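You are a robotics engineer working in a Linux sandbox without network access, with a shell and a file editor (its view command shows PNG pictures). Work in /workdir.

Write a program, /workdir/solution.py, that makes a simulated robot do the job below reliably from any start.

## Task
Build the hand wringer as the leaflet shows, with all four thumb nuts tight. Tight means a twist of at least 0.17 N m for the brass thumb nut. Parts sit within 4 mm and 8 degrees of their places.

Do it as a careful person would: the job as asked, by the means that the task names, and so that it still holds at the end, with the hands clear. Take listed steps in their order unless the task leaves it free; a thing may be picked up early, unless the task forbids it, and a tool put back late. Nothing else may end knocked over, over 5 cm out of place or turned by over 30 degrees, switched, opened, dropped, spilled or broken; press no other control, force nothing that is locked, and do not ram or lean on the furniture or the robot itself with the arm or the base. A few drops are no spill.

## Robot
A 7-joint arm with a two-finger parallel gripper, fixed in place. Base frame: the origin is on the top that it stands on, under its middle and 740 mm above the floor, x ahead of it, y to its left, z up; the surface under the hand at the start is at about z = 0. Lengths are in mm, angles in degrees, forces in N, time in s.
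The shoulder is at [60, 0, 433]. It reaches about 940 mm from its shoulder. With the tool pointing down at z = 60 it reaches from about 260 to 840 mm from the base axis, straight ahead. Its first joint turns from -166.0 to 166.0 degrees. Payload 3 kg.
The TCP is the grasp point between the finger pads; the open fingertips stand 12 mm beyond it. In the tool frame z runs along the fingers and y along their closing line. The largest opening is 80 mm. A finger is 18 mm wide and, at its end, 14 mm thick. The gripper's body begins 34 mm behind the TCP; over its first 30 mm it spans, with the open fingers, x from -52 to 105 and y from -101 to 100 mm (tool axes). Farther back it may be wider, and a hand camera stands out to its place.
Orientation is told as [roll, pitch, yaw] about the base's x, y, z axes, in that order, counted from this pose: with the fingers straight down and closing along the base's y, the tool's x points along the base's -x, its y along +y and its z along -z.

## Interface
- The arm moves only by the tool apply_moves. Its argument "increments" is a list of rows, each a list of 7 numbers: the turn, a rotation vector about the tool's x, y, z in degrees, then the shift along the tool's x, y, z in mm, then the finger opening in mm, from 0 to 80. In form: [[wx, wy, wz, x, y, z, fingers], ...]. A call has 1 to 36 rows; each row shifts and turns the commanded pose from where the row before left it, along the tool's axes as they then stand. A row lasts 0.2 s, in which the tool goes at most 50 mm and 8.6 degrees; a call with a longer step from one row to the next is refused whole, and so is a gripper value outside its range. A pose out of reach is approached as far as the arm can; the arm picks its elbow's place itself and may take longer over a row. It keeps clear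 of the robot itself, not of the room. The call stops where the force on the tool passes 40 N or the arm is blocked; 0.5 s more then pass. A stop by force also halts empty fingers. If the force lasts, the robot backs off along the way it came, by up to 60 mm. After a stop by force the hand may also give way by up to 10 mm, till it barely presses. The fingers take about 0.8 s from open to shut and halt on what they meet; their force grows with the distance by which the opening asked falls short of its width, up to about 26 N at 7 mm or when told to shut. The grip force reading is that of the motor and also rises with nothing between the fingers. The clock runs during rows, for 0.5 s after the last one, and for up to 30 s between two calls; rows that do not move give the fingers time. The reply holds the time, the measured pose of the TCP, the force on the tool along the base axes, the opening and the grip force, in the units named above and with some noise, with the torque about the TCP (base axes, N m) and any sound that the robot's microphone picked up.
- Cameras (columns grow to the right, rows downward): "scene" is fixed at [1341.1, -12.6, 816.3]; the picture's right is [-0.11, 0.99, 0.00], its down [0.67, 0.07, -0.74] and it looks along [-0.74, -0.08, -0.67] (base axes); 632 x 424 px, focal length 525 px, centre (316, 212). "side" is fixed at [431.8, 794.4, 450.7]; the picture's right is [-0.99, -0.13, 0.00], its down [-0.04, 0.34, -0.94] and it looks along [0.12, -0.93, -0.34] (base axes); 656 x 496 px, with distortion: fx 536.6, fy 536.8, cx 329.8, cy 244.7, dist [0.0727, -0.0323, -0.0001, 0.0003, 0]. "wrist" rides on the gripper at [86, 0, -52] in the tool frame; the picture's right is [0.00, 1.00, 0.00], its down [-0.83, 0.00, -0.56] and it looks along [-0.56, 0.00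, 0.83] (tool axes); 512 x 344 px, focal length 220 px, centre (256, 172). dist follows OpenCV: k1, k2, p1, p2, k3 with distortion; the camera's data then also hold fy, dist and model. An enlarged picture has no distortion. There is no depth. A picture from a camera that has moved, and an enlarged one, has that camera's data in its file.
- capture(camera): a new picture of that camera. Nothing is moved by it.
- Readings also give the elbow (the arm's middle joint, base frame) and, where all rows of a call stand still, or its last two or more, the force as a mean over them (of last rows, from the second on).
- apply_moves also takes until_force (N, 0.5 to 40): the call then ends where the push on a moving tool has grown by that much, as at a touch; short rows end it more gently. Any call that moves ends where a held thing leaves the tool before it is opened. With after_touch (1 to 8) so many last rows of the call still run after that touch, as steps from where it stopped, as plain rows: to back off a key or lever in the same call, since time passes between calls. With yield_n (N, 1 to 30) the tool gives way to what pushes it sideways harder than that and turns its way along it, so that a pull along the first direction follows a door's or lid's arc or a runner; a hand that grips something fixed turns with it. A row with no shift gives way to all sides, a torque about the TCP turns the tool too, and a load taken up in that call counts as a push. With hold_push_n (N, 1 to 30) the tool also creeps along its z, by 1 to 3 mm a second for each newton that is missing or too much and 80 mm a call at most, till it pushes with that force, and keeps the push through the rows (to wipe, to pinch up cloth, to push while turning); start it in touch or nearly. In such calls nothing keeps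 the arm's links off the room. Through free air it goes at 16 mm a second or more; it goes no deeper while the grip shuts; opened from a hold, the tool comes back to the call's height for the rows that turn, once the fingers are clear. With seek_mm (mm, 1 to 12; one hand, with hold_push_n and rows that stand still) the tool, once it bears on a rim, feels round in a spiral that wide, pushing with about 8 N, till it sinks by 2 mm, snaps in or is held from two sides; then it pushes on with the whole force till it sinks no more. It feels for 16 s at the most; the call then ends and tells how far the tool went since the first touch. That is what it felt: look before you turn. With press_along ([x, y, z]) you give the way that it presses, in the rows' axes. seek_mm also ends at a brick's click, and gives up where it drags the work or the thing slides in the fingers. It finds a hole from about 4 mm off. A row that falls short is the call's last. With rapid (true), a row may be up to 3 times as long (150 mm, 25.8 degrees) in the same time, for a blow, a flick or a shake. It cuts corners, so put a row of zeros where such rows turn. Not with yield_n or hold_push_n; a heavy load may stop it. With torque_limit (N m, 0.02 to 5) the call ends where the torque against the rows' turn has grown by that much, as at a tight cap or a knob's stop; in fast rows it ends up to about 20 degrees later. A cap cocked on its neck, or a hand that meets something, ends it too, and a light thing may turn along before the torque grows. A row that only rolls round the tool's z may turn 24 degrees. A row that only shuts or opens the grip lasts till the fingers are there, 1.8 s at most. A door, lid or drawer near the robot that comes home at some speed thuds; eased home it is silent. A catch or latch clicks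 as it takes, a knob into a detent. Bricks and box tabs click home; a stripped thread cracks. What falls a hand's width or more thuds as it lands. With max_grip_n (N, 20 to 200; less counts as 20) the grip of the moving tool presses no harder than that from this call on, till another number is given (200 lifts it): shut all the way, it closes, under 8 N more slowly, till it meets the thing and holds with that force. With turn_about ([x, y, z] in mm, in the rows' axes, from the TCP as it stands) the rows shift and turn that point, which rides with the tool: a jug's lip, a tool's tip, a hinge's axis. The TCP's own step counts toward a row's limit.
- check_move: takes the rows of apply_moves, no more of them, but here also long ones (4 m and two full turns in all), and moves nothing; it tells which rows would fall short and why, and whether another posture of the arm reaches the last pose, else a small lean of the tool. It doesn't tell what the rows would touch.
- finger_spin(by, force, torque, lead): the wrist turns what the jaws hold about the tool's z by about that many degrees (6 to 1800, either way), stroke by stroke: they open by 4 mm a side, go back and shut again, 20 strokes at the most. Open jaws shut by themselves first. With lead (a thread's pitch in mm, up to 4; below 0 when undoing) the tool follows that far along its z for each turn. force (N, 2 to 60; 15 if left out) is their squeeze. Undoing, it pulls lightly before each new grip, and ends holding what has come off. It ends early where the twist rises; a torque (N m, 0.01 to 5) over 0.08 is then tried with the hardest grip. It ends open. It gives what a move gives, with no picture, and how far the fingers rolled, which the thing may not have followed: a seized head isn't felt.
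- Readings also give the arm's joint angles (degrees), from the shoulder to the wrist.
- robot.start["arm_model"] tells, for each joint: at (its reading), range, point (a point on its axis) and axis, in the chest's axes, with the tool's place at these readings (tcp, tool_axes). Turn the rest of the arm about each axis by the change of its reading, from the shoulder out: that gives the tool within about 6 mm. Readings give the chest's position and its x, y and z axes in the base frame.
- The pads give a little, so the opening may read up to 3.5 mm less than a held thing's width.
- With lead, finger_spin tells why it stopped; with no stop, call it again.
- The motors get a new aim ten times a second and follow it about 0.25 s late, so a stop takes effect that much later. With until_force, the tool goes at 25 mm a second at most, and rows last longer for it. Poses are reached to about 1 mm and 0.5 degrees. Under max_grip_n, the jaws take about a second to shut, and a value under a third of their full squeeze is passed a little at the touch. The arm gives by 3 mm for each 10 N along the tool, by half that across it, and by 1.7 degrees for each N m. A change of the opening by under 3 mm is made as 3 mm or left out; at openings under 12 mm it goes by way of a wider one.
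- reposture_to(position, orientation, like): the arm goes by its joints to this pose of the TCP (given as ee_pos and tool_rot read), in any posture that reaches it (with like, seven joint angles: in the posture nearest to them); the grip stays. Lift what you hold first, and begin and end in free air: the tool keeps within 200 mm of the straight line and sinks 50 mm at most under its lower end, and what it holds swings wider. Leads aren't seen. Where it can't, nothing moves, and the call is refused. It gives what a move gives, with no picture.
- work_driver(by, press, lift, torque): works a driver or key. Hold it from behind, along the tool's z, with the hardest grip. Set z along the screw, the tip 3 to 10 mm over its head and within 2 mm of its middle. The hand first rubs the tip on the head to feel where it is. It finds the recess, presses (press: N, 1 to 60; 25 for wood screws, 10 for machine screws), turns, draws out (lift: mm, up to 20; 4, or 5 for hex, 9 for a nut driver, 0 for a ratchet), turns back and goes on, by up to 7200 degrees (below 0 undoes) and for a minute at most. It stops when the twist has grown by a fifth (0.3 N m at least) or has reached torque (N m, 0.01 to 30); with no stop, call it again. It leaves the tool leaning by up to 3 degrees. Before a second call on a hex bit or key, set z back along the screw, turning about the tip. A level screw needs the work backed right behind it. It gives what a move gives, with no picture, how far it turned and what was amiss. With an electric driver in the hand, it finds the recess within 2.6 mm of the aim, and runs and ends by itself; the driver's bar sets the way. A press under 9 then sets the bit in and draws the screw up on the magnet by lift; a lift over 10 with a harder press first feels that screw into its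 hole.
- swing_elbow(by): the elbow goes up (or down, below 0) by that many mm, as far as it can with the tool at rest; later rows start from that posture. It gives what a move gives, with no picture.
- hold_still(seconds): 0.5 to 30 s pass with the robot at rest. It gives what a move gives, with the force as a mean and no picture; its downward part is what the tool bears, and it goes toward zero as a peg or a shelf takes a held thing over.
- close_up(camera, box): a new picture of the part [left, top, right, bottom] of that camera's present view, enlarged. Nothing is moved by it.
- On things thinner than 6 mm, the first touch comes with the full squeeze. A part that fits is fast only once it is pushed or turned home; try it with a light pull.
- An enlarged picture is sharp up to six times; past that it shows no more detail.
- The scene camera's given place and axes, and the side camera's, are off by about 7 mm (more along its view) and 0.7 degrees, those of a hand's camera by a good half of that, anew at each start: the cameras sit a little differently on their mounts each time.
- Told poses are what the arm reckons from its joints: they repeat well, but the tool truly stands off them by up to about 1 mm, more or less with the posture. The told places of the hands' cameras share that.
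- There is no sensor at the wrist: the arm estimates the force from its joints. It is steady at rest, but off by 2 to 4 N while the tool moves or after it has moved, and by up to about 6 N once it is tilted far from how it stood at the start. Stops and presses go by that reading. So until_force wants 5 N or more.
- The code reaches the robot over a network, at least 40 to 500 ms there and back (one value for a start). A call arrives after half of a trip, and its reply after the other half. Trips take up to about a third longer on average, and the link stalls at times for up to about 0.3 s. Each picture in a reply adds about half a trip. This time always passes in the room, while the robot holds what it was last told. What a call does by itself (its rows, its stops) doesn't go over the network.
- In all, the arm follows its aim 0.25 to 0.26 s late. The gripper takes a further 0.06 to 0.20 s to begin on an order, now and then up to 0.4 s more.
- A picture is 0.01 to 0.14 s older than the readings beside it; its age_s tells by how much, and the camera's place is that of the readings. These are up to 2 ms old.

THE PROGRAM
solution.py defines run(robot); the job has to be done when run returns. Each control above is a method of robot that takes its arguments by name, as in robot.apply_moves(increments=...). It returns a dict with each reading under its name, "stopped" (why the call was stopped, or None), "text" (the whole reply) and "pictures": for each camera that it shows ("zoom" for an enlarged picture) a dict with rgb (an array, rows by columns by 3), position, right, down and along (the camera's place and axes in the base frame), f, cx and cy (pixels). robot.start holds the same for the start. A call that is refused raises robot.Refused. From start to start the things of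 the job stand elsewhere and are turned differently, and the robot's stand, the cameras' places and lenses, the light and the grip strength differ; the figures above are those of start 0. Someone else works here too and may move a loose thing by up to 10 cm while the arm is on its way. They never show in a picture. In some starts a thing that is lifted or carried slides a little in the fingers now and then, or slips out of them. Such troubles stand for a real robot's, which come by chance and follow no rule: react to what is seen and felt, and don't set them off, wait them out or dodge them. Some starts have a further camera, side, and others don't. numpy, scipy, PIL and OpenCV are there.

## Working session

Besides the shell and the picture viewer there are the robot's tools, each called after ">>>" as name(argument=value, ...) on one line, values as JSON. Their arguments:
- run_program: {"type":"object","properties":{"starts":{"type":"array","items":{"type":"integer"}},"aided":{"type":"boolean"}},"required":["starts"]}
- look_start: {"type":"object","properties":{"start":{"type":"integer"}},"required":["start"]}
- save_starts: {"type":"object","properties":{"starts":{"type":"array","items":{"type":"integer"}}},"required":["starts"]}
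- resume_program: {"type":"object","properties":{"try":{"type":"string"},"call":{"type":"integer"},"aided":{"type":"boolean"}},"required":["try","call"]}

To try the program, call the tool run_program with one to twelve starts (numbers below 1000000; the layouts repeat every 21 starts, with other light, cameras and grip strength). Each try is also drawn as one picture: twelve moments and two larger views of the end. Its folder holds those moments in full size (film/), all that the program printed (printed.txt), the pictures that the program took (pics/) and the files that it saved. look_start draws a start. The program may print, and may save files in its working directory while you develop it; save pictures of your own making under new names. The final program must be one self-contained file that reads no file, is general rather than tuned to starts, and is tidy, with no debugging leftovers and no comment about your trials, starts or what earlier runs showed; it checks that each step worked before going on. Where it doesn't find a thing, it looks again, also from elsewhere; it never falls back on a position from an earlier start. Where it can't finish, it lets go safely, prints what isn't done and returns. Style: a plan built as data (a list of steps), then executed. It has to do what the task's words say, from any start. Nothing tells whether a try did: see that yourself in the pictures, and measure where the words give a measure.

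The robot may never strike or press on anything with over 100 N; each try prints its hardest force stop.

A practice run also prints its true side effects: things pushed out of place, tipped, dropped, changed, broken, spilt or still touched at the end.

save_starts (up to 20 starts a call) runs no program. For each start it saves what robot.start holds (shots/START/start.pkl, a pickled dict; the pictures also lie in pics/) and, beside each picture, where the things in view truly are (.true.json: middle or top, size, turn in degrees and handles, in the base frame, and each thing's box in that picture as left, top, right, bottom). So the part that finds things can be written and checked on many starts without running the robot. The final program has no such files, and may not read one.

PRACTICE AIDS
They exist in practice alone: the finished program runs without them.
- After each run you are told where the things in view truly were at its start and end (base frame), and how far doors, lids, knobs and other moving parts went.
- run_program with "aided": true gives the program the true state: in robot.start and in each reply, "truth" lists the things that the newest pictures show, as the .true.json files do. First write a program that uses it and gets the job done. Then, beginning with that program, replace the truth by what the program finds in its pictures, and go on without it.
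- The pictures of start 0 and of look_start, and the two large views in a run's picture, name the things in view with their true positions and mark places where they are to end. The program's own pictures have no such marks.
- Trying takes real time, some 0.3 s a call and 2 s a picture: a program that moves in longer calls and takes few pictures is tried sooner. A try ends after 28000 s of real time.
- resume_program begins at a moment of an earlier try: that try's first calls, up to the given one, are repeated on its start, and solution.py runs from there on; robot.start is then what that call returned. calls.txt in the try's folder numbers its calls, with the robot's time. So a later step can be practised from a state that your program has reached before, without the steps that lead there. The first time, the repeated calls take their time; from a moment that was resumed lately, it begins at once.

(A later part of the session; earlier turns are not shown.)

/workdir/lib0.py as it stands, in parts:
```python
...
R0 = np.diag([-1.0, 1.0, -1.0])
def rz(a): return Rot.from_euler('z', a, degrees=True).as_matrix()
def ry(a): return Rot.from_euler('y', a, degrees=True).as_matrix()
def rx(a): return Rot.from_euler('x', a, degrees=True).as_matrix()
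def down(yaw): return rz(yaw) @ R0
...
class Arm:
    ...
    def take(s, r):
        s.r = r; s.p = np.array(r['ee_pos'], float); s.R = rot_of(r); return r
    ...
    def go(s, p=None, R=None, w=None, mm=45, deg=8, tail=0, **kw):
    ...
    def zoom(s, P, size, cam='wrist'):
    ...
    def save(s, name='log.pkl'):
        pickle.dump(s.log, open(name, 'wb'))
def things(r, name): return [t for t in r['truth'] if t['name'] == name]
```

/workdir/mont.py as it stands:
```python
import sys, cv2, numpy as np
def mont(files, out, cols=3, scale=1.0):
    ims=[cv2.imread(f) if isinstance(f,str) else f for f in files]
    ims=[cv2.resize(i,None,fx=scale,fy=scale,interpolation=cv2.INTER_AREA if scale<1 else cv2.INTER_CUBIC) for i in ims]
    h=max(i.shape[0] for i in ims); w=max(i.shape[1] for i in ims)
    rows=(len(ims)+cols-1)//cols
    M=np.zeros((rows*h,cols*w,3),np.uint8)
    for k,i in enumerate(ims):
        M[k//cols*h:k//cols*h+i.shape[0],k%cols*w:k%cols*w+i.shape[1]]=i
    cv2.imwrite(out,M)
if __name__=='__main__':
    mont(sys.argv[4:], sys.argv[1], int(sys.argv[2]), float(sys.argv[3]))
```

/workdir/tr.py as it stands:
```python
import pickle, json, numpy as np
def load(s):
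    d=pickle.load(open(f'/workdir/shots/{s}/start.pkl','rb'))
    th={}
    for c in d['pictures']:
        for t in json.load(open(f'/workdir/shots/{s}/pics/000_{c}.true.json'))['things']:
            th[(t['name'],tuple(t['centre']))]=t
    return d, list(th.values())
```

```bash
cd /workdir; d=$(ls -d runs/* | tail -1); echo $d; ls $d $d/pics | tr '\n' ' '; cat $d/printed.txt | cut -c1-400
```

```text
runs/004_start0
runs/004_start0: calls.txt film film.png log.pkl pics printed.txt solution.py  runs/004_start0/pics: 000_scene.json 000_scene.png 000_side.json 000_side.png 000_wrist.json 000_wrist.png 003_wrist.json 003_wrist.png 004_zoom.json 004_zoom.png 005_wrist.json 005_wrist.png 006_zoom.json 006_zoom.png 007_wrist.json 007_wrist.png 008_zoom.json 008_zoom.png 011_wrist.json 011_wrist.png 012_zoom.json 012_zoom.png 014_wrist.json 014_wrist.png 015_zoom.json 015_zoom.png 017_wrist.json 017_wrist.png 018_zoom.json 018_zoom.png 023_wrist.json 023_wrist.png 024_zoom.json 024_zoom.png 029_wrist.json 029_wrist.png 030_zoom.json 030_zoom.png 035_wrist.json 035_wrist.png 036_zoom.json 036_zoom.png 041_wrist.json 041_wrist.png 042_zoom.json 042_zoom.png 047_wrist.json 047_wrist.png 048_zoom.json 048_zoom.png 053_wrist.json 053_wrist.png 054_zoom.json 054_zoom.png 055_wrist.json 055_wrist.png 056_zoom.json 056_zoom.png 057_wrist.json 057_wrist.png 058_zoom.json 058_zoom.png go [ 311.7 -303.8  400. ] err [-0.1  0.5  0.4] 0.0 F [1.0, 0.6, -0.4] T [0.18, 0.29, -0.13] w 80.0 0.0 q [-49.8, -24.9, -0.5, 149.0, -0.3, 55.9, -50.3] t 1.0 real 0.5 
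dict_keys(['stopped', 'text', 't', 'ee_pos', 'tool_rot', 'wrist_force', 'wrist_torque', 'width', 'gripper_force', 'joint angles', 'elbow', "joints allow a turn about the tool's z of", 'chest position', 'chest axes', 'truth', 'pictures']) dict_keys([]) t: 1.0
ee_pos: [311.6, -303.3, 400.4]
tool_rot: [0.0, 0.1, 0.2]
wrist_force: [1.0, 0.6, -0.4]
wrist_torque: [0.18, 0.29, -0.13]
width: 80.0
gripper_force: 0.0
joint angles: [-49.8, -24.9, -0.5, 149.0, -0.3, 55.9, -50.3]
elbow: [22.0, 44.1, 754.0]
joints allow a turn about the tool's z of: [220.0, -210.0]
chest position: [0.1, 0.0, 433.1]
chest axes: [[1.0, 0.0, 0.0], [0.0, 1.0, 0.0], [0.0, 0.0, 1.0]]
go [ 573.9 -251.4  341.6] err [-0.  -0.  -0.3] 0.15 F [1.6, -0.9, -0.8] T [0.07, 0.34, -0.19] w 80.0 0.1 q [-38.7, 20.9, 12.3, 101.8, 1.5, 77.0, 17.0] t 3.2 real 1.1 
go [ 494.5 -174.6  231.6] err [ 0.3 -0.1 -0.1] 0.1 F [-0.2, -1.2, 1.0] T [0.13, -0.01, -0.12] w 80.0 0.0 q [-39.6, 15.2, 15.7, 129.5, 3.3, 54.6, 17.8] t 6.2 real 0.9 
go [ 652.7 -327.4  231.6] err [-0.1 -0.4 -0.6] 0.14 F [0.6, -0.8, 0.7] T [0.19, 0.26, -0.13] w 80.0 0.0 q [-37.1, 48.9, 9.9, 72.4, -2.5, 78.7, 15.8] t 8.4 real 1.0 
go [ 573.8 -251.2  231.6] err [0.1 0.2 0.7] 0.14 F [1.3, -0.8, -0.2] T [0.1, 0.04, -0.11] w 80.0 0.1 q [-40.0, 29.9, 13.6, 105.7, -1.1, 64.2, 17.7] t 10.3 real 0.8 
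go [ 573.9 -251.   260. ] err [-0.2 -0.2  0.1] 0.14 F [1.1, -0.3, -0.3] T [0.02, 0.13, -0.28] w 80.0 0.1 q [-40.0, 27.3, 13.7, 105.3, -0.4, 67.2, 17.5] t 11.5 real 0.4 
go [551. -76. 260.] err [-0.5  0.3 -0.2] 0.41 F [1.6, -1.7, 0.2] T [0.26, 0.18, -0.03] w 80.0 0.0 q [-27.5, 7.7, 18.4, 138.2, -4.0, 34.2, 38.2] t 13.0 real 0.7 
go [583.  -90.2 100. ] err [-0.6  0.  -0.5] 0.57 F [0.4, -0.8, 0.0] T [0.18, 0.25, -0.11] w 80.0 0.2 q [-25.0, 35.5, 12.5, 126.8, -21.5, 20.0, 29.2] t 14.6 real 0.7 
go [582.4 -90.2 260. ] err [-1.  -0.2 -0.1] 0.25 F [1.0, -0.1, 0.2] T [-0.03, 0.16, -0.12] w 80.0 0.0 q [-32.0, 12.8, 21.9, 131.3, -7.9, 37.2, 19.4] t 16.5 real 0.7 
go [498.  98. 260.] err [-0.1  0.2 -0.5] 0.22 F [0.9, 0.1, -0.2] T [0.01, 0.17, -0.03] w 80.0 0.0 q [-17.5, 0.9, 30.1, 147.1, -1.2, 32.1, 57.5] t 18.4 real 0.8 
go [530.   83.8  96. ] err [ 0.2 -0.1 -0.1] 0.1 F [1.0, -0.5, 0.7] T [0.02, 0.09, -0.09] w 80.0 0.1 q [-11.3, 32.6, 15.6, 135.9, -34.2, 15.0, 59.1] t 20.0 real 0.9 
go [530.2  83.7 260. ] err [-0.1  0.   0.8] 0.14 F [1.7, -0.5, -1.1] T [0.21, 0.07, -0.18] w 80.0 0.0 q [-26.3, 5.7, 35.8, 141.6, -6.0, 33.8, 38.3] t 21.9 real 0.8 
go [283. -34. 260.] err [32.6 15.2  0.3] 2.71 F [1.1, -0.3, 0.1] T [0.15, 0.11, -0.09] w 80.0 0.0 q [-60.2, -91.5, 80.8, 173.7, 80.8, 92.5, -12.7] t 24.9 real 1.5 
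go [315.  -48.2  96. ] err [ 0.   0.2 -0.5] 0.32 F [0.8, -0.5, 0.1] T [0.05, 0.19, -0.18] w 80.0 0.0 q [-78.9, -78.4, 119.6, 166.2, 116.6, 72.1, -42.2] t 26.9 real 1.0 
go [315. -48. 260.] err [-0.4  0.2  0.3] 0.25 F [2.2, 0.1, -0.3] T [0.05, 0.41, -0.12] w 80.0 0.1 q [-65.9, -84.6, 78.9, 173.7, 78.6, 85.9, -35.6] t 28.7 real 0.7 
go [362. -58. 260.] err [ 0.3  0.  -0.7] 0.46 F [-0.1, 0.2, 0.4] T [0.01, 0.03, 0.01] w 80.0 0.2 q [-77.1, -78.7, 81.0, 164.7, 78.1, 81.8, -17.7] t 29.9 real 0.6 
go [394.  -72.2  94. ] err [ 0.2 -0.6  0.5] 0.33 F [1.0, 0.1, 0.4] T [-0.03, 0.23, 0.0] w 80.0 0.1 q [-94.4, -80.7, 114.2, 153.2, 107.9, 71.0, -45.0] t 31.6 real 0.8 
go [394.2 -72.8 260. ] err [-0.3  1.2  0.3] 0.22 F [-0.1, -0.5, 0.6] T [0.08, 0.15, -0.06] w 80.0 0.1 q [-84.5, -79.0, 82.8, 159.2, 79.5, 82.1, -40.1] t 33.5 real 0.7 
go [457. 137. 260.] err [ 0.6  1.5 -0.4] 0.52 F [1.4, 0.0, -0.5] T [0.0, 0.36, -0.14] w 80.0 0.0 q [-67.3, -82.3, 85.8, 144.7, 81.7, 86.4, 11.9] t 35.1 real 0.8 
go [489.  122.8  97. ] err [ 0.7 -1.4  0.1] 0.51 F [1.2, -1.5, 0.6] T [0.1, 0.52, -0.11] w 80.0 0.0 q [-81.5, -80.6, 111.0, 136.1, 99.2, 68.7, -13.3] t 36.7 real 0.8 
go [489.7 121.4 260. ] err [ 0.2  0.6 -0.2] 0.22 F [0.0, -0.3, -0.8] T [-0.07, 0.17, -0.1] w 80.0 0.1 q [-73.8, -74.4, 87.8, 140.8, 78.7, 79.1, -9.5] t 38.7 real 0.7 
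go [ 650. -350.  260.] err [ 1.5  0.5 -1. ] 0.57 F [0.6, 0.6, 0.6] T [0.15, 0.13, 0.0] w 80.0 0.1 q [-158.0, -75.8, 98.5, 88.5, 75.3, 82.5, -20.8] t 41.7 real 1.3 
go [ 763.3 -398.3  232.4] err [-77.7  33.7  19. ] 0.17 F [1.6, 0.8, 0.4] T [0.01, 0.22, -0.1] w 80.0 0.2 q [-163.9, -83.5, 93.8, 77.4, 82.7, 87.8, -17.0] t 42.6 real 0.5 
0 780 would fall short: row 1, 2 (row 1: joint 1 at its end (1 is at the shoulder); short by 101.0 mm and 49.0 degrees; another posture of the arm reaches the last pose)
0 800 would fall short: row 1, 2 (row 1: joint 1 at its end (1 is at the shoulder); short by 106.0 mm and 50.0 degrees; no clear posture reaches the last pose from here)
0 820 would fall short: row 1, 2 (row 1: joint 1 at its end (1 is at the shoulder); short by 111.0 mm and 51.0 degrees; no clear posture reaches the last pose from here)
0 840 would fall short: row 1, 2 (row 1: joint 1 at its end (1 is at the shoulder); short by 116.0 mm and 51.0 degrees; no clear posture reaches the last pose from here)
0 850 would fall short: row 1, 2 (row 1: joint 1 at its end (1 is at the shoulder); short by 119.0 mm and 51.0 degrees; no clear posture reaches the last pose from here)
0 860 would fall short: row 1, 2 (row 1: joint 1 at its end (1 is at the shoulder); short by 122.0 mm and 51.0 degrees; no clear posture reaches the last pose from here)
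10 780 would fall short: row 1, 2 (row 1: joint 1 at its end (1 is at the shoulder); short by 83.0 mm and 40.0 degrees; another posture of the arm reaches the last pose)
10 800 would fall short: row 1, 2 (row 1: joint 1 at its end (1 is at the shoulder); short by 101.0 mm and 48.0 degrees; another posture of the arm reaches the last pose)
10 820 would fall short: row 1, 2 (row 1: joint 1 at its end (1 is at the shoulder); short by 109.0 mm and 50.0 degrees; no clear posture reaches the last pose from here)
10 840 would fall short: row 1, 2 (row 1: joint 1 at its end (1 is at the shoulder); short by 114.0 mm and 50.0 degrees; no clear posture reaches the last pose from here)
10 850 would fall short: row 1, 2 (row 1: joint 1 at its end (1 is at the shoulder); short by 118.0 mm and 51.0 degrees; no clear posture reaches the last pose from here)
10 860 would fall short: row 1, 2 (row 1: joint 1 at its end (1 is at the shoulder); short by 120.0 mm and 51.0 degrees; no clear posture reaches the last pose from here)
20 780 would fall short: row 2 (row 2: joint 1, 2 at its end (1 is at the shoulder); short by 52.0 mm and 26.0 degrees; another posture of the arm reaches the last pose)
20 800 would fall short: row 2 (row 2: joint 1, 2 at its end (1 is at the shoulder); short by 103.0 mm and 49.0 degrees; another posture of the arm reaches the last pose)
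20 820 would fall short: row 1, 2 (row 1: joint 1 at its end (1 is at the shoulder); short by 89.0 mm and 42.0 degrees; another posture of the arm reaches the last pose)
20 840 would fall short: row 1, 2 (row 1: joint 1 at its end (1 is at the shoulder); short by 109.0 mm and 48.0 degrees; no clear posture reaches the last pose from here)
20 850 would fall short: row 1, 2 (row 1: joint 1 at its end (1 is at the shoulder); short by 112.0 mm and 48.0 degrees; no clear posture reaches the last pose from here)
20 860 would fall short: row 1, 2 (row 1: joint 1 at its end (1 is at the shoulder); short by 118.0 mm and 50.0 degrees; no clear posture reaches the last pose from here)
30 780 would fall short: row 2 (row 2: joint 1, 2 at its end (1 is at the shoulder); short by 17.0 mm and 8.0 degrees; another posture of the arm reaches the last pose)
30 800 would fall short: row 2 (row 2: joint 1, 2 at its end (1 is at the shoulder); short by 48.0 mm and 23.0 degrees; another posture of the arm reaches the last pose)
30 820 would fall short: row 2 (row 2: joint 1, 2 at its end (1 is at the shoulder); short by 83.0 mm and 39.0 degrees; another posture of the arm reaches the last pose)
30 840 would fall short: row 1, 2 (row 1: joint 1, 2 at its end (1 is at the shoulder); short by 10.0 mm and 4.0 degrees; another posture of the arm reaches the last pose)
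30 850 would fall short: row 1, 2 (row 1: joint 1 at its end (1 is at the shoulder); short by 68.0 mm and 30.0 degrees; another posture of the arm reaches the last pose)
30 860 would fall short: row 1, 2 (row 1: joint 1 at its end (1 is at the shoulder); short by 97.0 mm and 42.0 degrees; no clear posture reaches the last pose from here)
40 780 would fall short: row 2 (row 2: joint 1, 2 at its end (1 is at the shoulder); short by 8.0 mm and 3.0 degrees; another posture of the arm reaches the last pose)
40 800 would fall short: row 2 (row 2: joint 1, 2 at its end (1 is at the shoulder); short by 32.0 mm and 16.0 degrees; another posture of the arm reaches the last pose)
40 820 would fall short: row 2 (row 2: joint 1, 2 at its end (1 is at the shoulder); short by 58.0 mm and 27.0 degrees; another posture of the arm reaches the last pose)
40 840 would fall short: row 2 (row 2: joint 1, 2 at its end (1 is at the shoulder); short by 86.0 mm and 39.0 degrees; another posture of the arm reaches the last pose)
40 850 would fall short: row 2 (row 2: joint 1, 2 at its end (1 is at the shoulder); short by 103.0 mm and 46.0 degrees; another posture of the arm reaches the last pose)
40 860 would fall short: row 2 (row 2: joint 1, 2 at its end (1 is at the shoulder); short by 121.0 mm and 53.0 degrees; another posture of the arm reaches the last pose)
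```

```bash
cd /workdir; d=runs/004_start0/pics; python3 mont.py v/a.png 3 1.25 $d/00{4,6,8}_zoom.png $d/0{12,15,18,24,30,36,42,48,54}_zoom.png; cat $d/024_zoom.json $d/023_wrist.json
```

```text
{"position": [504.4, -55.5, 152.9], "right": [0.4024, 0.9155, -0.0007], "down": [0.7603, -0.3338, 0.5574], "along": [0.51, -0.2249, -0.8303], "f": 1068.3, "cx": 255.5, "cy": 440.9, "age_s": 0.051}{"position": [504.4, -55.5, 152.9], "right": [0.4021, 0.9156, -0.0007], "down": [0.7605, -0.3336, 0.5572], "along": [0.5099, -0.2246, -0.8304], "f": 220.5, "cx": 256.0, "cy": 172.0, "age_s": 0.05}
```

View /workdir/v/a.png

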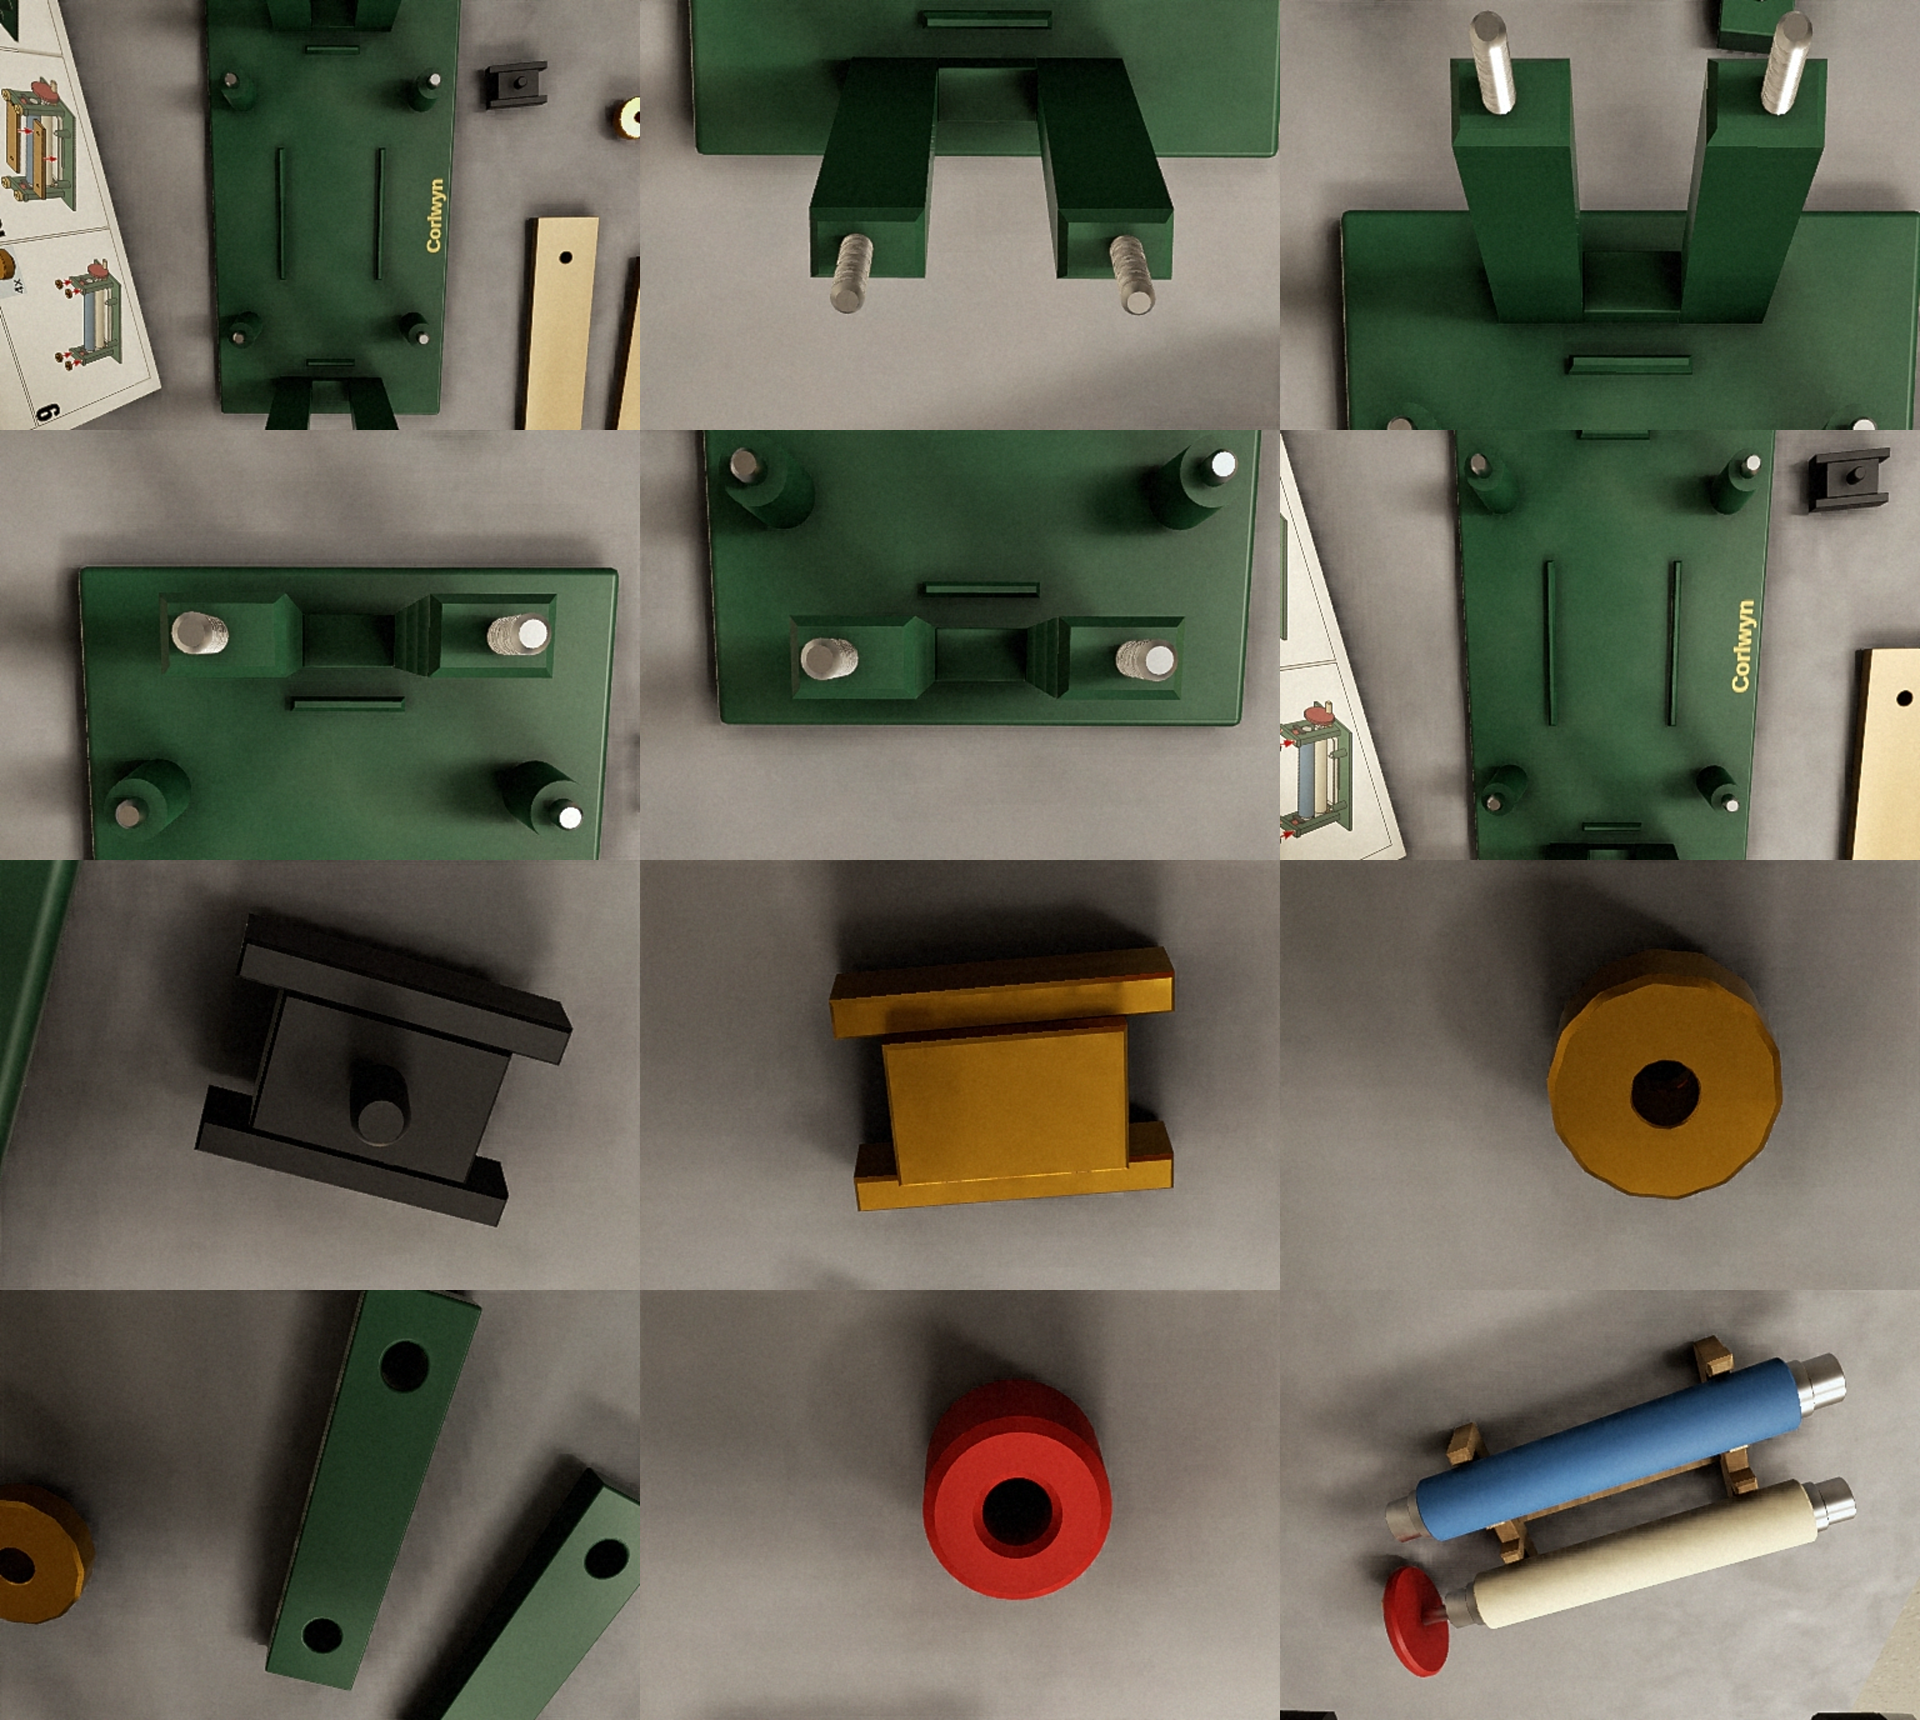

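```bash
cd /workdir; cat > kin.py <<'EOF'
import numpy as np
from scipy.spatial.transform import Rotation as Rot
class Kin:
    def __init__(s, start):
        m = start['arm_model']; c = np.array(start['chest position'])
        s.q0 = np.array(m['at']); s.lim = np.array(m['range']); s.pt = np.array(m['point']) + c
        s.ax = np.array(m['axis']); s.ax /= np.linalg.norm(s.ax, axis=1)[:, None]
        s.tcp = np.array(m['tcp']) + c; s.Rt = np.array(m['tool_axes']).T
    def fk(s, q):
        R = np.eye(3); t = np.zeros(3); P = []; A = []
        for i in range(7):
            P.append(R @ s.pt[i] + t); A.append(R @ s.ax[i])
            Ri = Rot.from_rotvec(s.ax[i] * np.radians(q[i] - s.q0[i])).as_matrix()
            t = R @ (s.pt[i] - Ri @ s.pt[i]) + t; R = R @ Ri
        return R @ s.tcp + t, R @ s.Rt, np.array(P), np.array(A)
EOF
python3 - <<'EOF'
from tr import *; from kin import *
import matplotlib
EOF
python3 - <<'EOF'
from tr import *; from kin import *
np.set_printoptions(precision=1,suppress=True)
d,th=load(0); K=Kin(d)
L=pickle.load(open('runs/004_start0/log.pkl','rb'))
for l in L[::2]:
    p,R,_,_=K.fk(l['q']); 
    c=l['pic']; C=np.array([c['right'],c['down'],c['along']]).T
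    print(p-l['p'], Rot.from_matrix(R.T@l['R']).as_rotvec(degrees=True), np.round(l['R'].T@(c['position']-l['p']),2), (l['R'].T@C)[:,2]*1000)
print(K.fk(np.zeros(7))[0],K.fk(np.zeros(7))[2],K.fk(np.zeros(7))[3])
for s in range(20):
    d,th=load(s)
    print(s, sorted([(round(np.hypot(t['centre'][0]-60,t['centre'][1])),t['name'][:9],t['centre'][:2],t['yaw']) for t in th])[:3])
EOF
```

```text
[-0.1  0.7  0.1] [-0.1 -0.   0. ] [ 86.7   0.6 -52.4] [-564.1    1.9  825.6]
[-0.1  0.7  0.1] [-0.1 -0.   0. ] [ 86.7   0.4 -52.4] [-564.4    2.   825.5]
[-0.2 -0.6 -0.2] [-0.1 -0.  -0.1] [ 86.7   0.6 -52.7] [-563.7    1.   825.9]
[0.9 0.4 0.8] [ 0.1  0.  -0. ] [ 85.7   0.5 -52.8] [-563.2   -0.5  826.4]
[ 0.1 -0.1 -0. ] [ 0.   0.  -0.1] [ 86.1   0.5 -52.2] [-563.4   -0.2  826.2]
[0.5 0.1 0.7] [ 0.   0.  -0.1] [ 86.5   0.6 -52.8] [-562.8   -1.1  826.6]
[ 0.  -0.3  0.2] [ 0.  0. -0.] [ 86.3   0.4 -52. ] [-564.3    3.9  825.5]
[ -27.9   -0.  1340. ] [[  60.1    0.   433.1]
 [  60.1    0.   433.1]
 [  60.1    0.   749.2]
 [ 142.7    0.   749.1]
 [  60.2    0.  1133.1]
 [  60.2    0.  1133.1]
 [ -27.8   -0.  1240. ]] [[ 0.  0.  1.]
 [-0.  1.  0.]
 [ 0. -0.  1.]
 [-0.  1. -0.]
 [-0. -0.  1.]
 [-0.  1. -0.]
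 [-0. -0.  1.]]
0 [(197, 'drip tray', [248.0, 60.0], -115.0), (226, 'brass thu', [283.0, -34.0], 125.0), (308, 'brass thu', [345.0, -117.0], 149.0)]
1 [(241, 'brass thu', [228.0, 173.0], 168.0), (319, 'brass thu', [374.0, 57.0], 180.0), (320, 'cheek yok', [250.0, 257.0], -93.0)]
2 [(225, 'cheek yok', [222.0, 156.0], -102.0), (242, 'brass thu', [290.0, 75.0], -165.0), (250, 'brass thu', [191.0, 213.0], 165.0)]
3 [(218, 'cheek yok', [216.0, 152.0], -81.0), (219, 'brass thu', [271.0, 58.0], -170.0), (265, 'cheek yok', [221.0, 210.0], -89.0)]
4 [(175, 'drip tray', [214.0, 83.0], -133.0), (237, 'lower blo', [291.0, 55.0], 142.0), (254, 'cheek yok', [306.0, -62.0], -167.0)]
5 [(199, 'drip tray', [244.0, 76.0], -115.0), (224, 'brass thu', [267.0, -85.0], 141.0), (289, 'cheek yok', [347.0, -35.0], -106.0)]
6 [(123, 'rubber bu', [181.0, 22.0], 169.0), (172, 'drip tray', [180.0, -123.0], -80.0), (222, 'rubber bu', [281.0, 24.0], 174.0)]
7 [(193, 'drip tray', [242.0, 63.0], -142.0), (239, 'brass thu', [299.0, -12.0], 170.0), (308, 'upper blo', [364.0, 47.0], 122.0)]
8 [(195, 'drip tray', [249.0, 47.0], -128.0), (302, 'brass thu', [333.0, -129.0], 160.0), (323, 'cheek yok', [383.0, -11.0], -113.0)]
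9 [(201, 'drip tray', [257.0, 42.0], -116.0), (267, 'brass thu', [304.0, -108.0], 144.0), (315, 'cheek yok', [364.0, -81.0], -149.0)]
10 [(214, 'brass thu', [195.0, 166.0], 166.0), (246, 'cheek yok', [192.0, 208.0], -90.0), (264, 'brass thu', [298.0, 114.0], -168.0)]
11 [(184, 'brass thu', [208.0, -110.0], 148.0), (210, 'cheek yok', [269.0, -20.0], -141.0), (223, 'rubber bu', [280.0, 39.0], 157.0)]
12 [(197, 'cheek yok', [256.0, -22.0], -140.0), (213, 'brass thu', [219.0, -141.0], 164.0), (235, 'drip tray', [256.0, 130.0], -118.0)]
13 [(204, 'drip tray', [243.0, 91.0], -148.0), (281, 'upper blo', [336.0, -51.0], 99.0), (286, 'brass thu', [309.0, -140.0], 154.0)]
14 [(226, 'brass thu', [212.0, 167.0], -168.0), (304, 'brass thu', [319.0, 159.0], -156.0), (334, 'cheek yok', [264.0, 264.0], -109.0)]
15 [(162, 'drip tray', [222.0, -5.0], -116.0), (290, 'brass thu', [347.0, -43.0], 140.0), (306, 'rubber bu', [358.0, 71.0], 130.0)]
16 [(213, 'drip tray', [256.0, 83.0], -120.0), (241, 'cheek yok', [289.0, -76.0], -139.0), (255, 'rubber bu', [312.0, -36.0], 120.0)]
17 [(137, 'brass thu', [182.0, -62.0], 106.0), (201, 'drip tray', [213.0, 130.0], -139.0), (231, 'cheek yok', [291.0, 13.0], -136.0)]
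18 [(150, 'brass thu', [208.0, -27.0], 113.0), (188, 'drip tray', [213.0, 110.0], -129.0), (216, 'cheek yok', [276.0, 4.0], -167.0)]
19 [(232, 'brass thu', [210.0, 177.0], 166.0), (291, 'drip tray', [115.0, 286.0], -114.0), (294, 'cheek yok', [256.0, 219.0], -85.0)]Traceback (most recent call last):
  File "<stdin>", line 2, in <module>
ModuleNotFoundError: No module named 'matplotlib'
```

```bash
cd /workdir; cat > grid.py <<'EOF'
import cv2, numpy as np, json
def proj(c,P):
    d=np.atleast_2d(P)-np.array(c['position']); z=d@np.array(c['along'])
    x=(d@np.array(c['right']))/z; y=(d@np.array(c['down']))/z
    if 'dist' in c:
        k=c['dist']; r2=x*x+y*y; g=1+k[0]*r2+k[1]*r2*r2; x=x*g; y=y*g
    return np.stack([c['cx']+c['f']*x, c['cy']+c.get('fy',c['f'])*y],1)
def box(im,c,lo,hi,col,sc=1):
    V=np.array([[x,y,z] for x in (lo[0],hi[0]) for y in (lo[1],hi[1]) for z in (lo[2],hi[2])])
    U=proj(c,V)*sc
    for i in range(8):
        for b in (1,2,4):
            if not i&b: cv2.line(im,tuple(U[i].astype(int)),tuple(U[i|b].astype(int)),col,1,cv2.LINE_AA)
EOF
python3 - <<'EOF'
from grid import *; from mont import mont
ims=[]
for s,cam in [(0,'scene'),(17,'scene'),(6,'side'),(2,'scene'),(12,'scene'),(4,'scene'),(9,'side'),(18,'side'),(14,'side')]:
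    c=json.load(open(f'shots/{s}/pics/000_{cam}.json')); im=cv2.imread(f'shots/{s}/pics/000_{cam}.png')
    im=(255*(im/255.)**0.6).astype(np.uint8)
    box(im,c,(-180,-150,60),(120,150,100),(0,255,0))
    ims.append(im)
mont(ims,'v/a.png',3)
EOF
```

```text
(no output)
```

View /workdir/v/a.png

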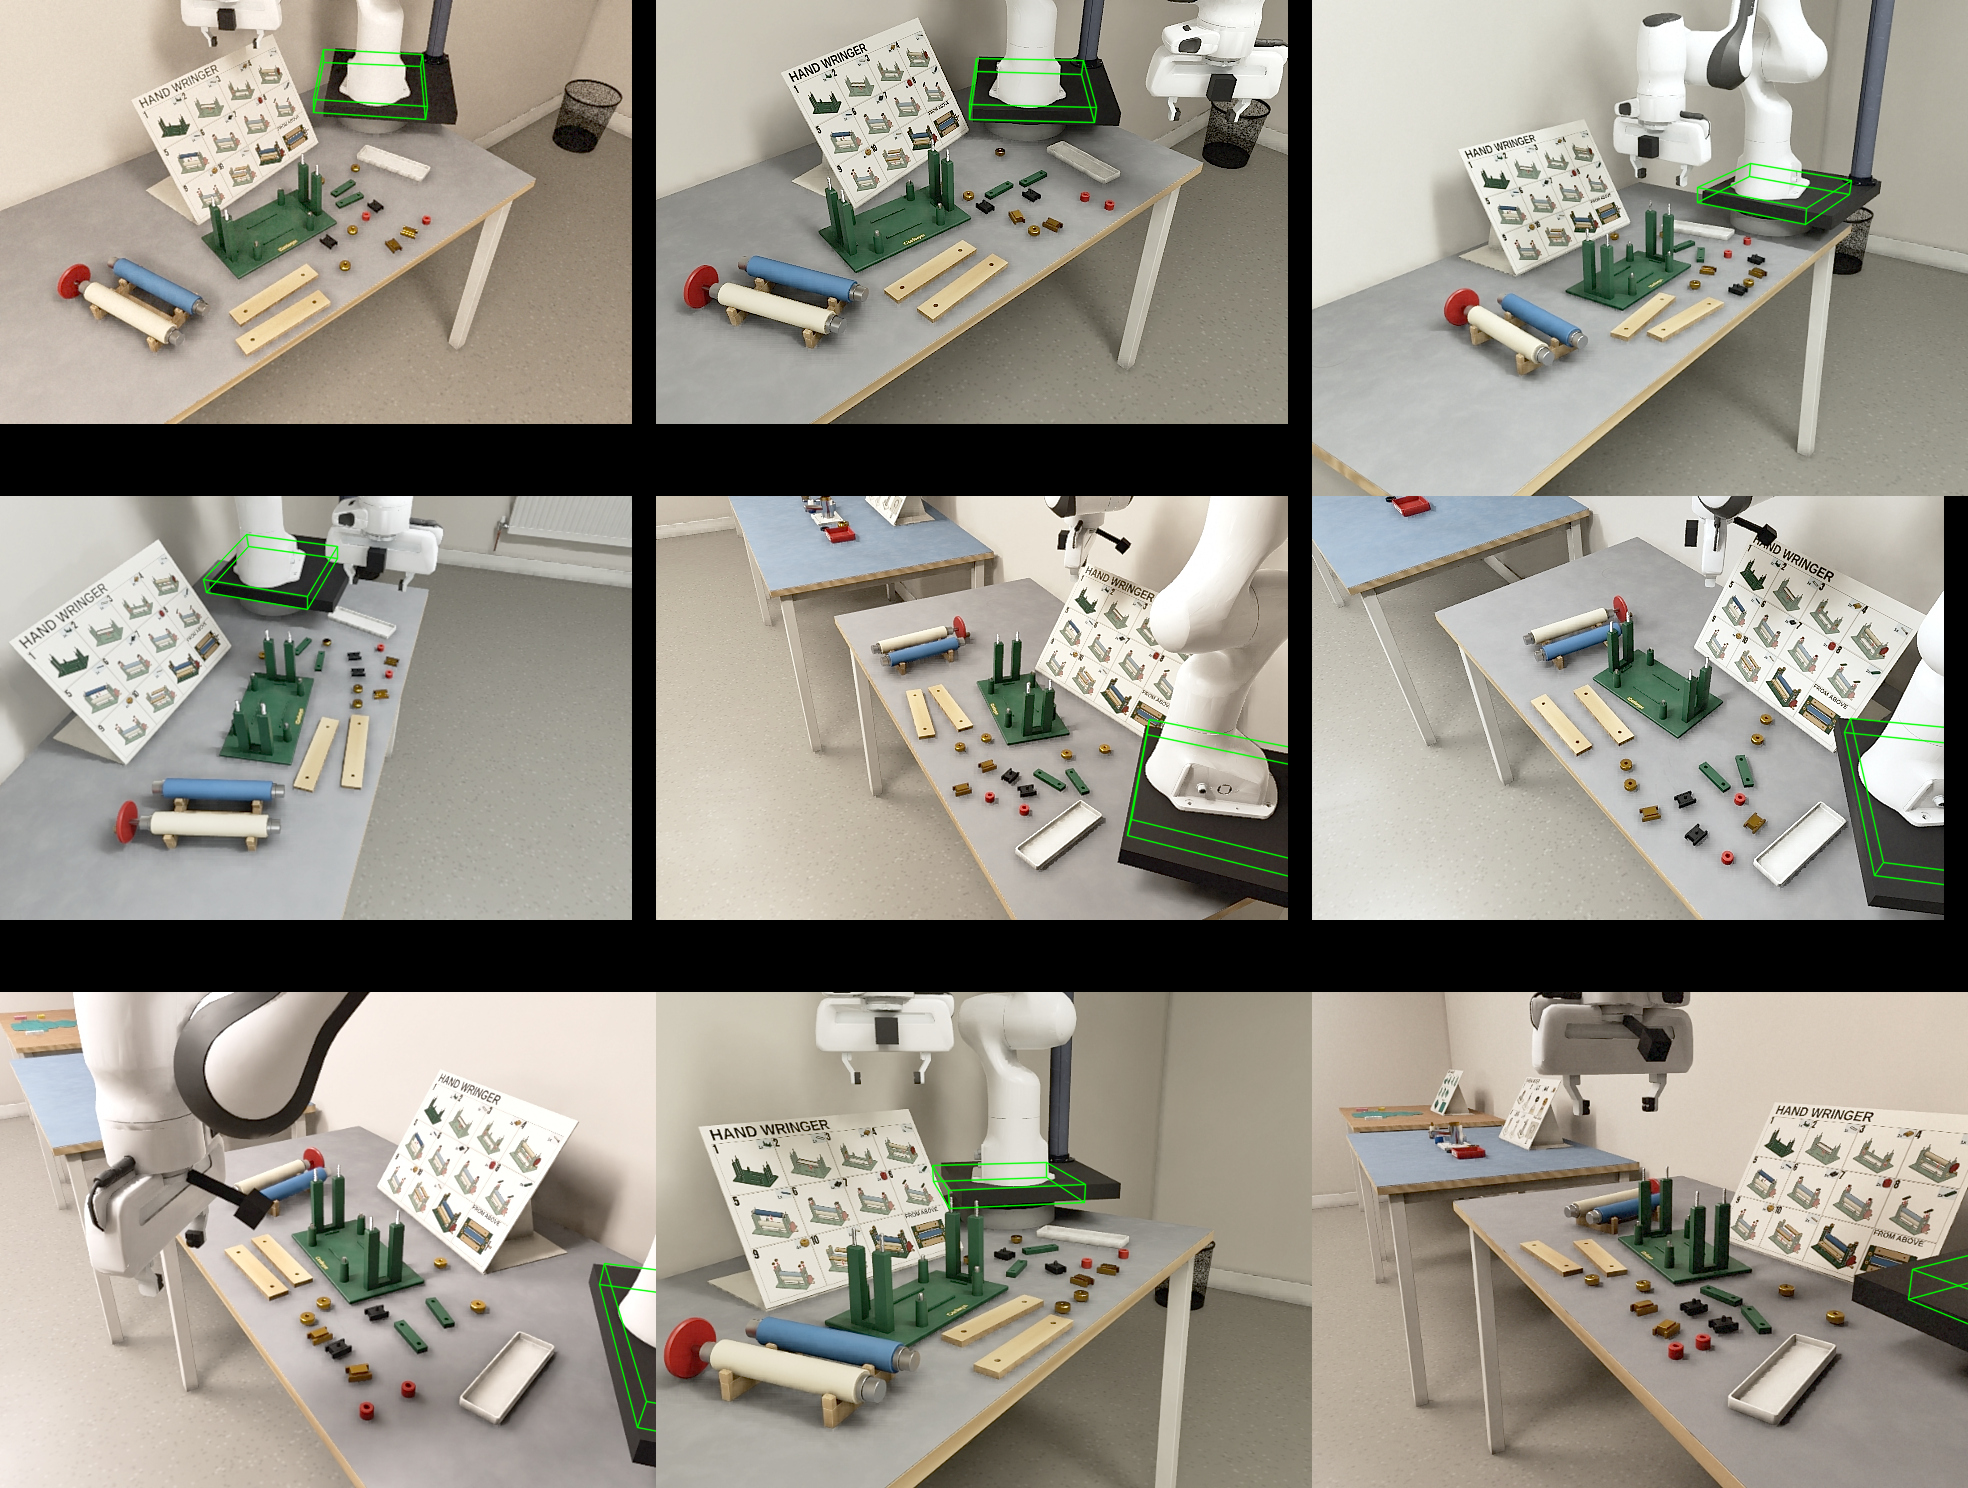

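```bash
cd /workdir; cat >> lib0.py <<'EOF'
def rodr(v):
    a = np.linalg.norm(v)
    if a < 1e-12: return np.eye(3)
    x, y, z = v / a
    K = np.array([[0, -z, y], [z, 0, -x], [-y, x, 0]])
    return np.eye(3) + np.sin(a) * K + (1 - np.cos(a)) * K @ K
class Kin:
    lim = np.array([[-164, 164], [-99, 99], [-164, 164], [6, 174], [-164, 164], [-33, 179], [-209, 119]], float)
    pt = np.array([[60, 0, 433], [60, 0, 433], [60, 0, 749], [142.5, 0, 749], [60, 0, 1133], [60, 0, 1133], [-28, 0, 1240.]])
    ax = np.array([[0, 0, 1], [0, 1, 0]] * 3 + [[0, 0, 1.]])
    tcp = np.array([-28, 0, 1340.])
    def fk(s, q):
        R = np.eye(3); t = np.zeros(3); P = []; A = []
        for i in range(7):
            P.append(R @ s.pt[i] + t); A.append(R @ s.ax[i])
            Ri = rodr(s.ax[i] * np.radians(q[i]))
            t = R @ (s.pt[i] - Ri @ s.pt[i]) + t; R = R @ Ri
        return R @ s.tcp + t, R, np.array(P), np.array(A)
    def ik(s, p, R, q=None, q3=0.0, margin=2):
        if q is None:
            az = np.degrees(np.arctan2(p[1], p[0] - 60))
            yaw = np.degrees(np.arctan2(-R[0, 1], R[1, 1]))
            q = [az, 25, q3, 115, 0, 40, (az - yaw + 45 + 180) % 360 - 180 - 45]
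        q = np.array(q, float); q[2] = q3; free = [0, 1, 3, 4, 5, 6]
        for it in range(80):
            pc, Rc, P, A = s.fk(q)
            e = np.r_[p - pc, 300 * Rot.from_matrix(R @ Rc.T).as_rotvec()]
            if np.linalg.norm(e) < 0.05: return q, 0.0
            J = np.vstack([np.cross(A, pc - P).T, 300 * A.T])[:, free]
            dq = np.degrees(np.linalg.solve(J.T @ J + 100 * np.eye(6), J.T @ e))
            q[free] += dq * min(1, 15 / np.abs(dq).max())
            q = np.clip(q, s.lim[:, 0] + margin, s.lim[:, 1] - margin); q[3] = max(q[3], 28)
        return q, np.linalg.norm(e)
K = Kin()
def repose(a, p, R, q3=0.0, q=None):
    p = np.array(p, float)
    q, e = K.ik(p, R, q, q3)
    t0 = time.time()
    try:
        r = a.take(a.robot.reposture_to(position=[float(v) for v in p], orientation=[float(v) for v in Rot.from_matrix(R @ R0.T).as_euler('xyz', degrees=True)], like=[float(v) for v in q]))
    except a.robot.Refused as ex:
        print('REFUSED', np.round(p), np.round(q), round(e, 1), ex); return None
    er = np.degrees(np.linalg.norm(Rot.from_matrix(a.R.T @ R).as_rotvec()))
    print('repose', np.round(p, 1), 'err', np.round(a.p - p, 1), round(er, 2), 'ik', np.round(q), round(e, 1), 'q', r['joint angles'], 't', r['t'], 'real %.1f' % (time.time() - t0), r['stopped'] or '')
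    return r
def snap(a, cam='wrist', box=None, tag=''):
    r = a.robot.close_up(camera=cam, box=[float(b) for b in box]) if box is not None else a.robot.capture(camera=cam)
    a.log.append(dict(pic=list(r['pictures'].values())[0], p=a.p, R=a.R, q=a.r['joint angles'], cam=cam, w=a.r['width'], tag=tag, keys=list(r.keys())))
    return r
EOF
cat > e2.py <<'EOF'
def run(robot):
    a = Arm(robot); S = robot.start
    print(K.fk(S['joint angles'])[:2], a.p, a.R)
    f = things(S, 'wringer frame')[0]; F = rz(f['yaw']); c = np.array([*f['centre'][:2], 0])
    W = lambda *p: c + F @ np.array(p, float)
    a.go([a.p[0], a.p[1], 400])
    a.r['pictures'] = dict(S['pictures'])
    for yaw in (7, 97, -83):
        repose(a, [480, 200, 330], down(yaw)); a.r['pictures'] = {'side': S['pictures']['side']}
        a.zoom([480, 200, 410], 420, 'side'); a.zoom([480, 200, 345], 160, 'side')
    for w in (80, 60, 40, 20, 0):
        a.go(w=w, tail=4); r = snap(a, tag='fing'); snap(a, box=[128, 172, 384, 344], tag='fing')
    print(r.keys(), r['text'])
    a.go(w=80, tail=4)
    def look(P, yaw, h, size, tilt=0, roll=0):
        R = down(yaw) @ ry(tilt) @ rx(roll)
        cam = np.array([86, 0, -52.]); d = R @ np.array([-0.34, 0, 0.94])
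        p = np.array(P) - d * h - R @ cam
        if repose(a, p, R): a.zoom(P, size)
    look([130, 50, 80], 170, 400, 600, 0)
    look([150, 50, 80], 100, 400, 600, 0)
    look(W(0, 200, 100), 140-90+180-360, 480, 900, 0)
    y = f['yaw'] - 180
    for dy in (0, 90, 180, -90):
        look(W(0, 0, 60), y + dy, 330, 440, 10 if dy else 20)
        for k in (-1, 1):
            a.zoom(W(k*110, 0, 120), 130)
    look([765, -400, 40], y, 260, 360, 0)
    a.zoom([800, -330, 30], 140); a.zoom([740, -520, 30], 140)
    look([765, -400, 40], y+60, 260, 360, 0)
    look([765, -400, 40], y-60, 260, 360, 0)
    for th in (0, 10, 20, 30, 40):
        out = []
        for r_ in range(770, 880, 5):
            az = -30
            p = np.array([60 + r_ * np.cos(np.radians(az)), r_ * np.sin(np.radians(az)), 45])
            R = rz(az) @ ry(-th) @ down(-90)
            rows = a.rows(p, R, 60, 50, 10)
            t = robot.check_move(increments=rows)['text']
            if 'short' in t: print(th, r_, K.ik(p, R), t[:200]); break
    a.save()
EOF
cat lib0.py e2.py > solution.py
```

```text
(no output)
```

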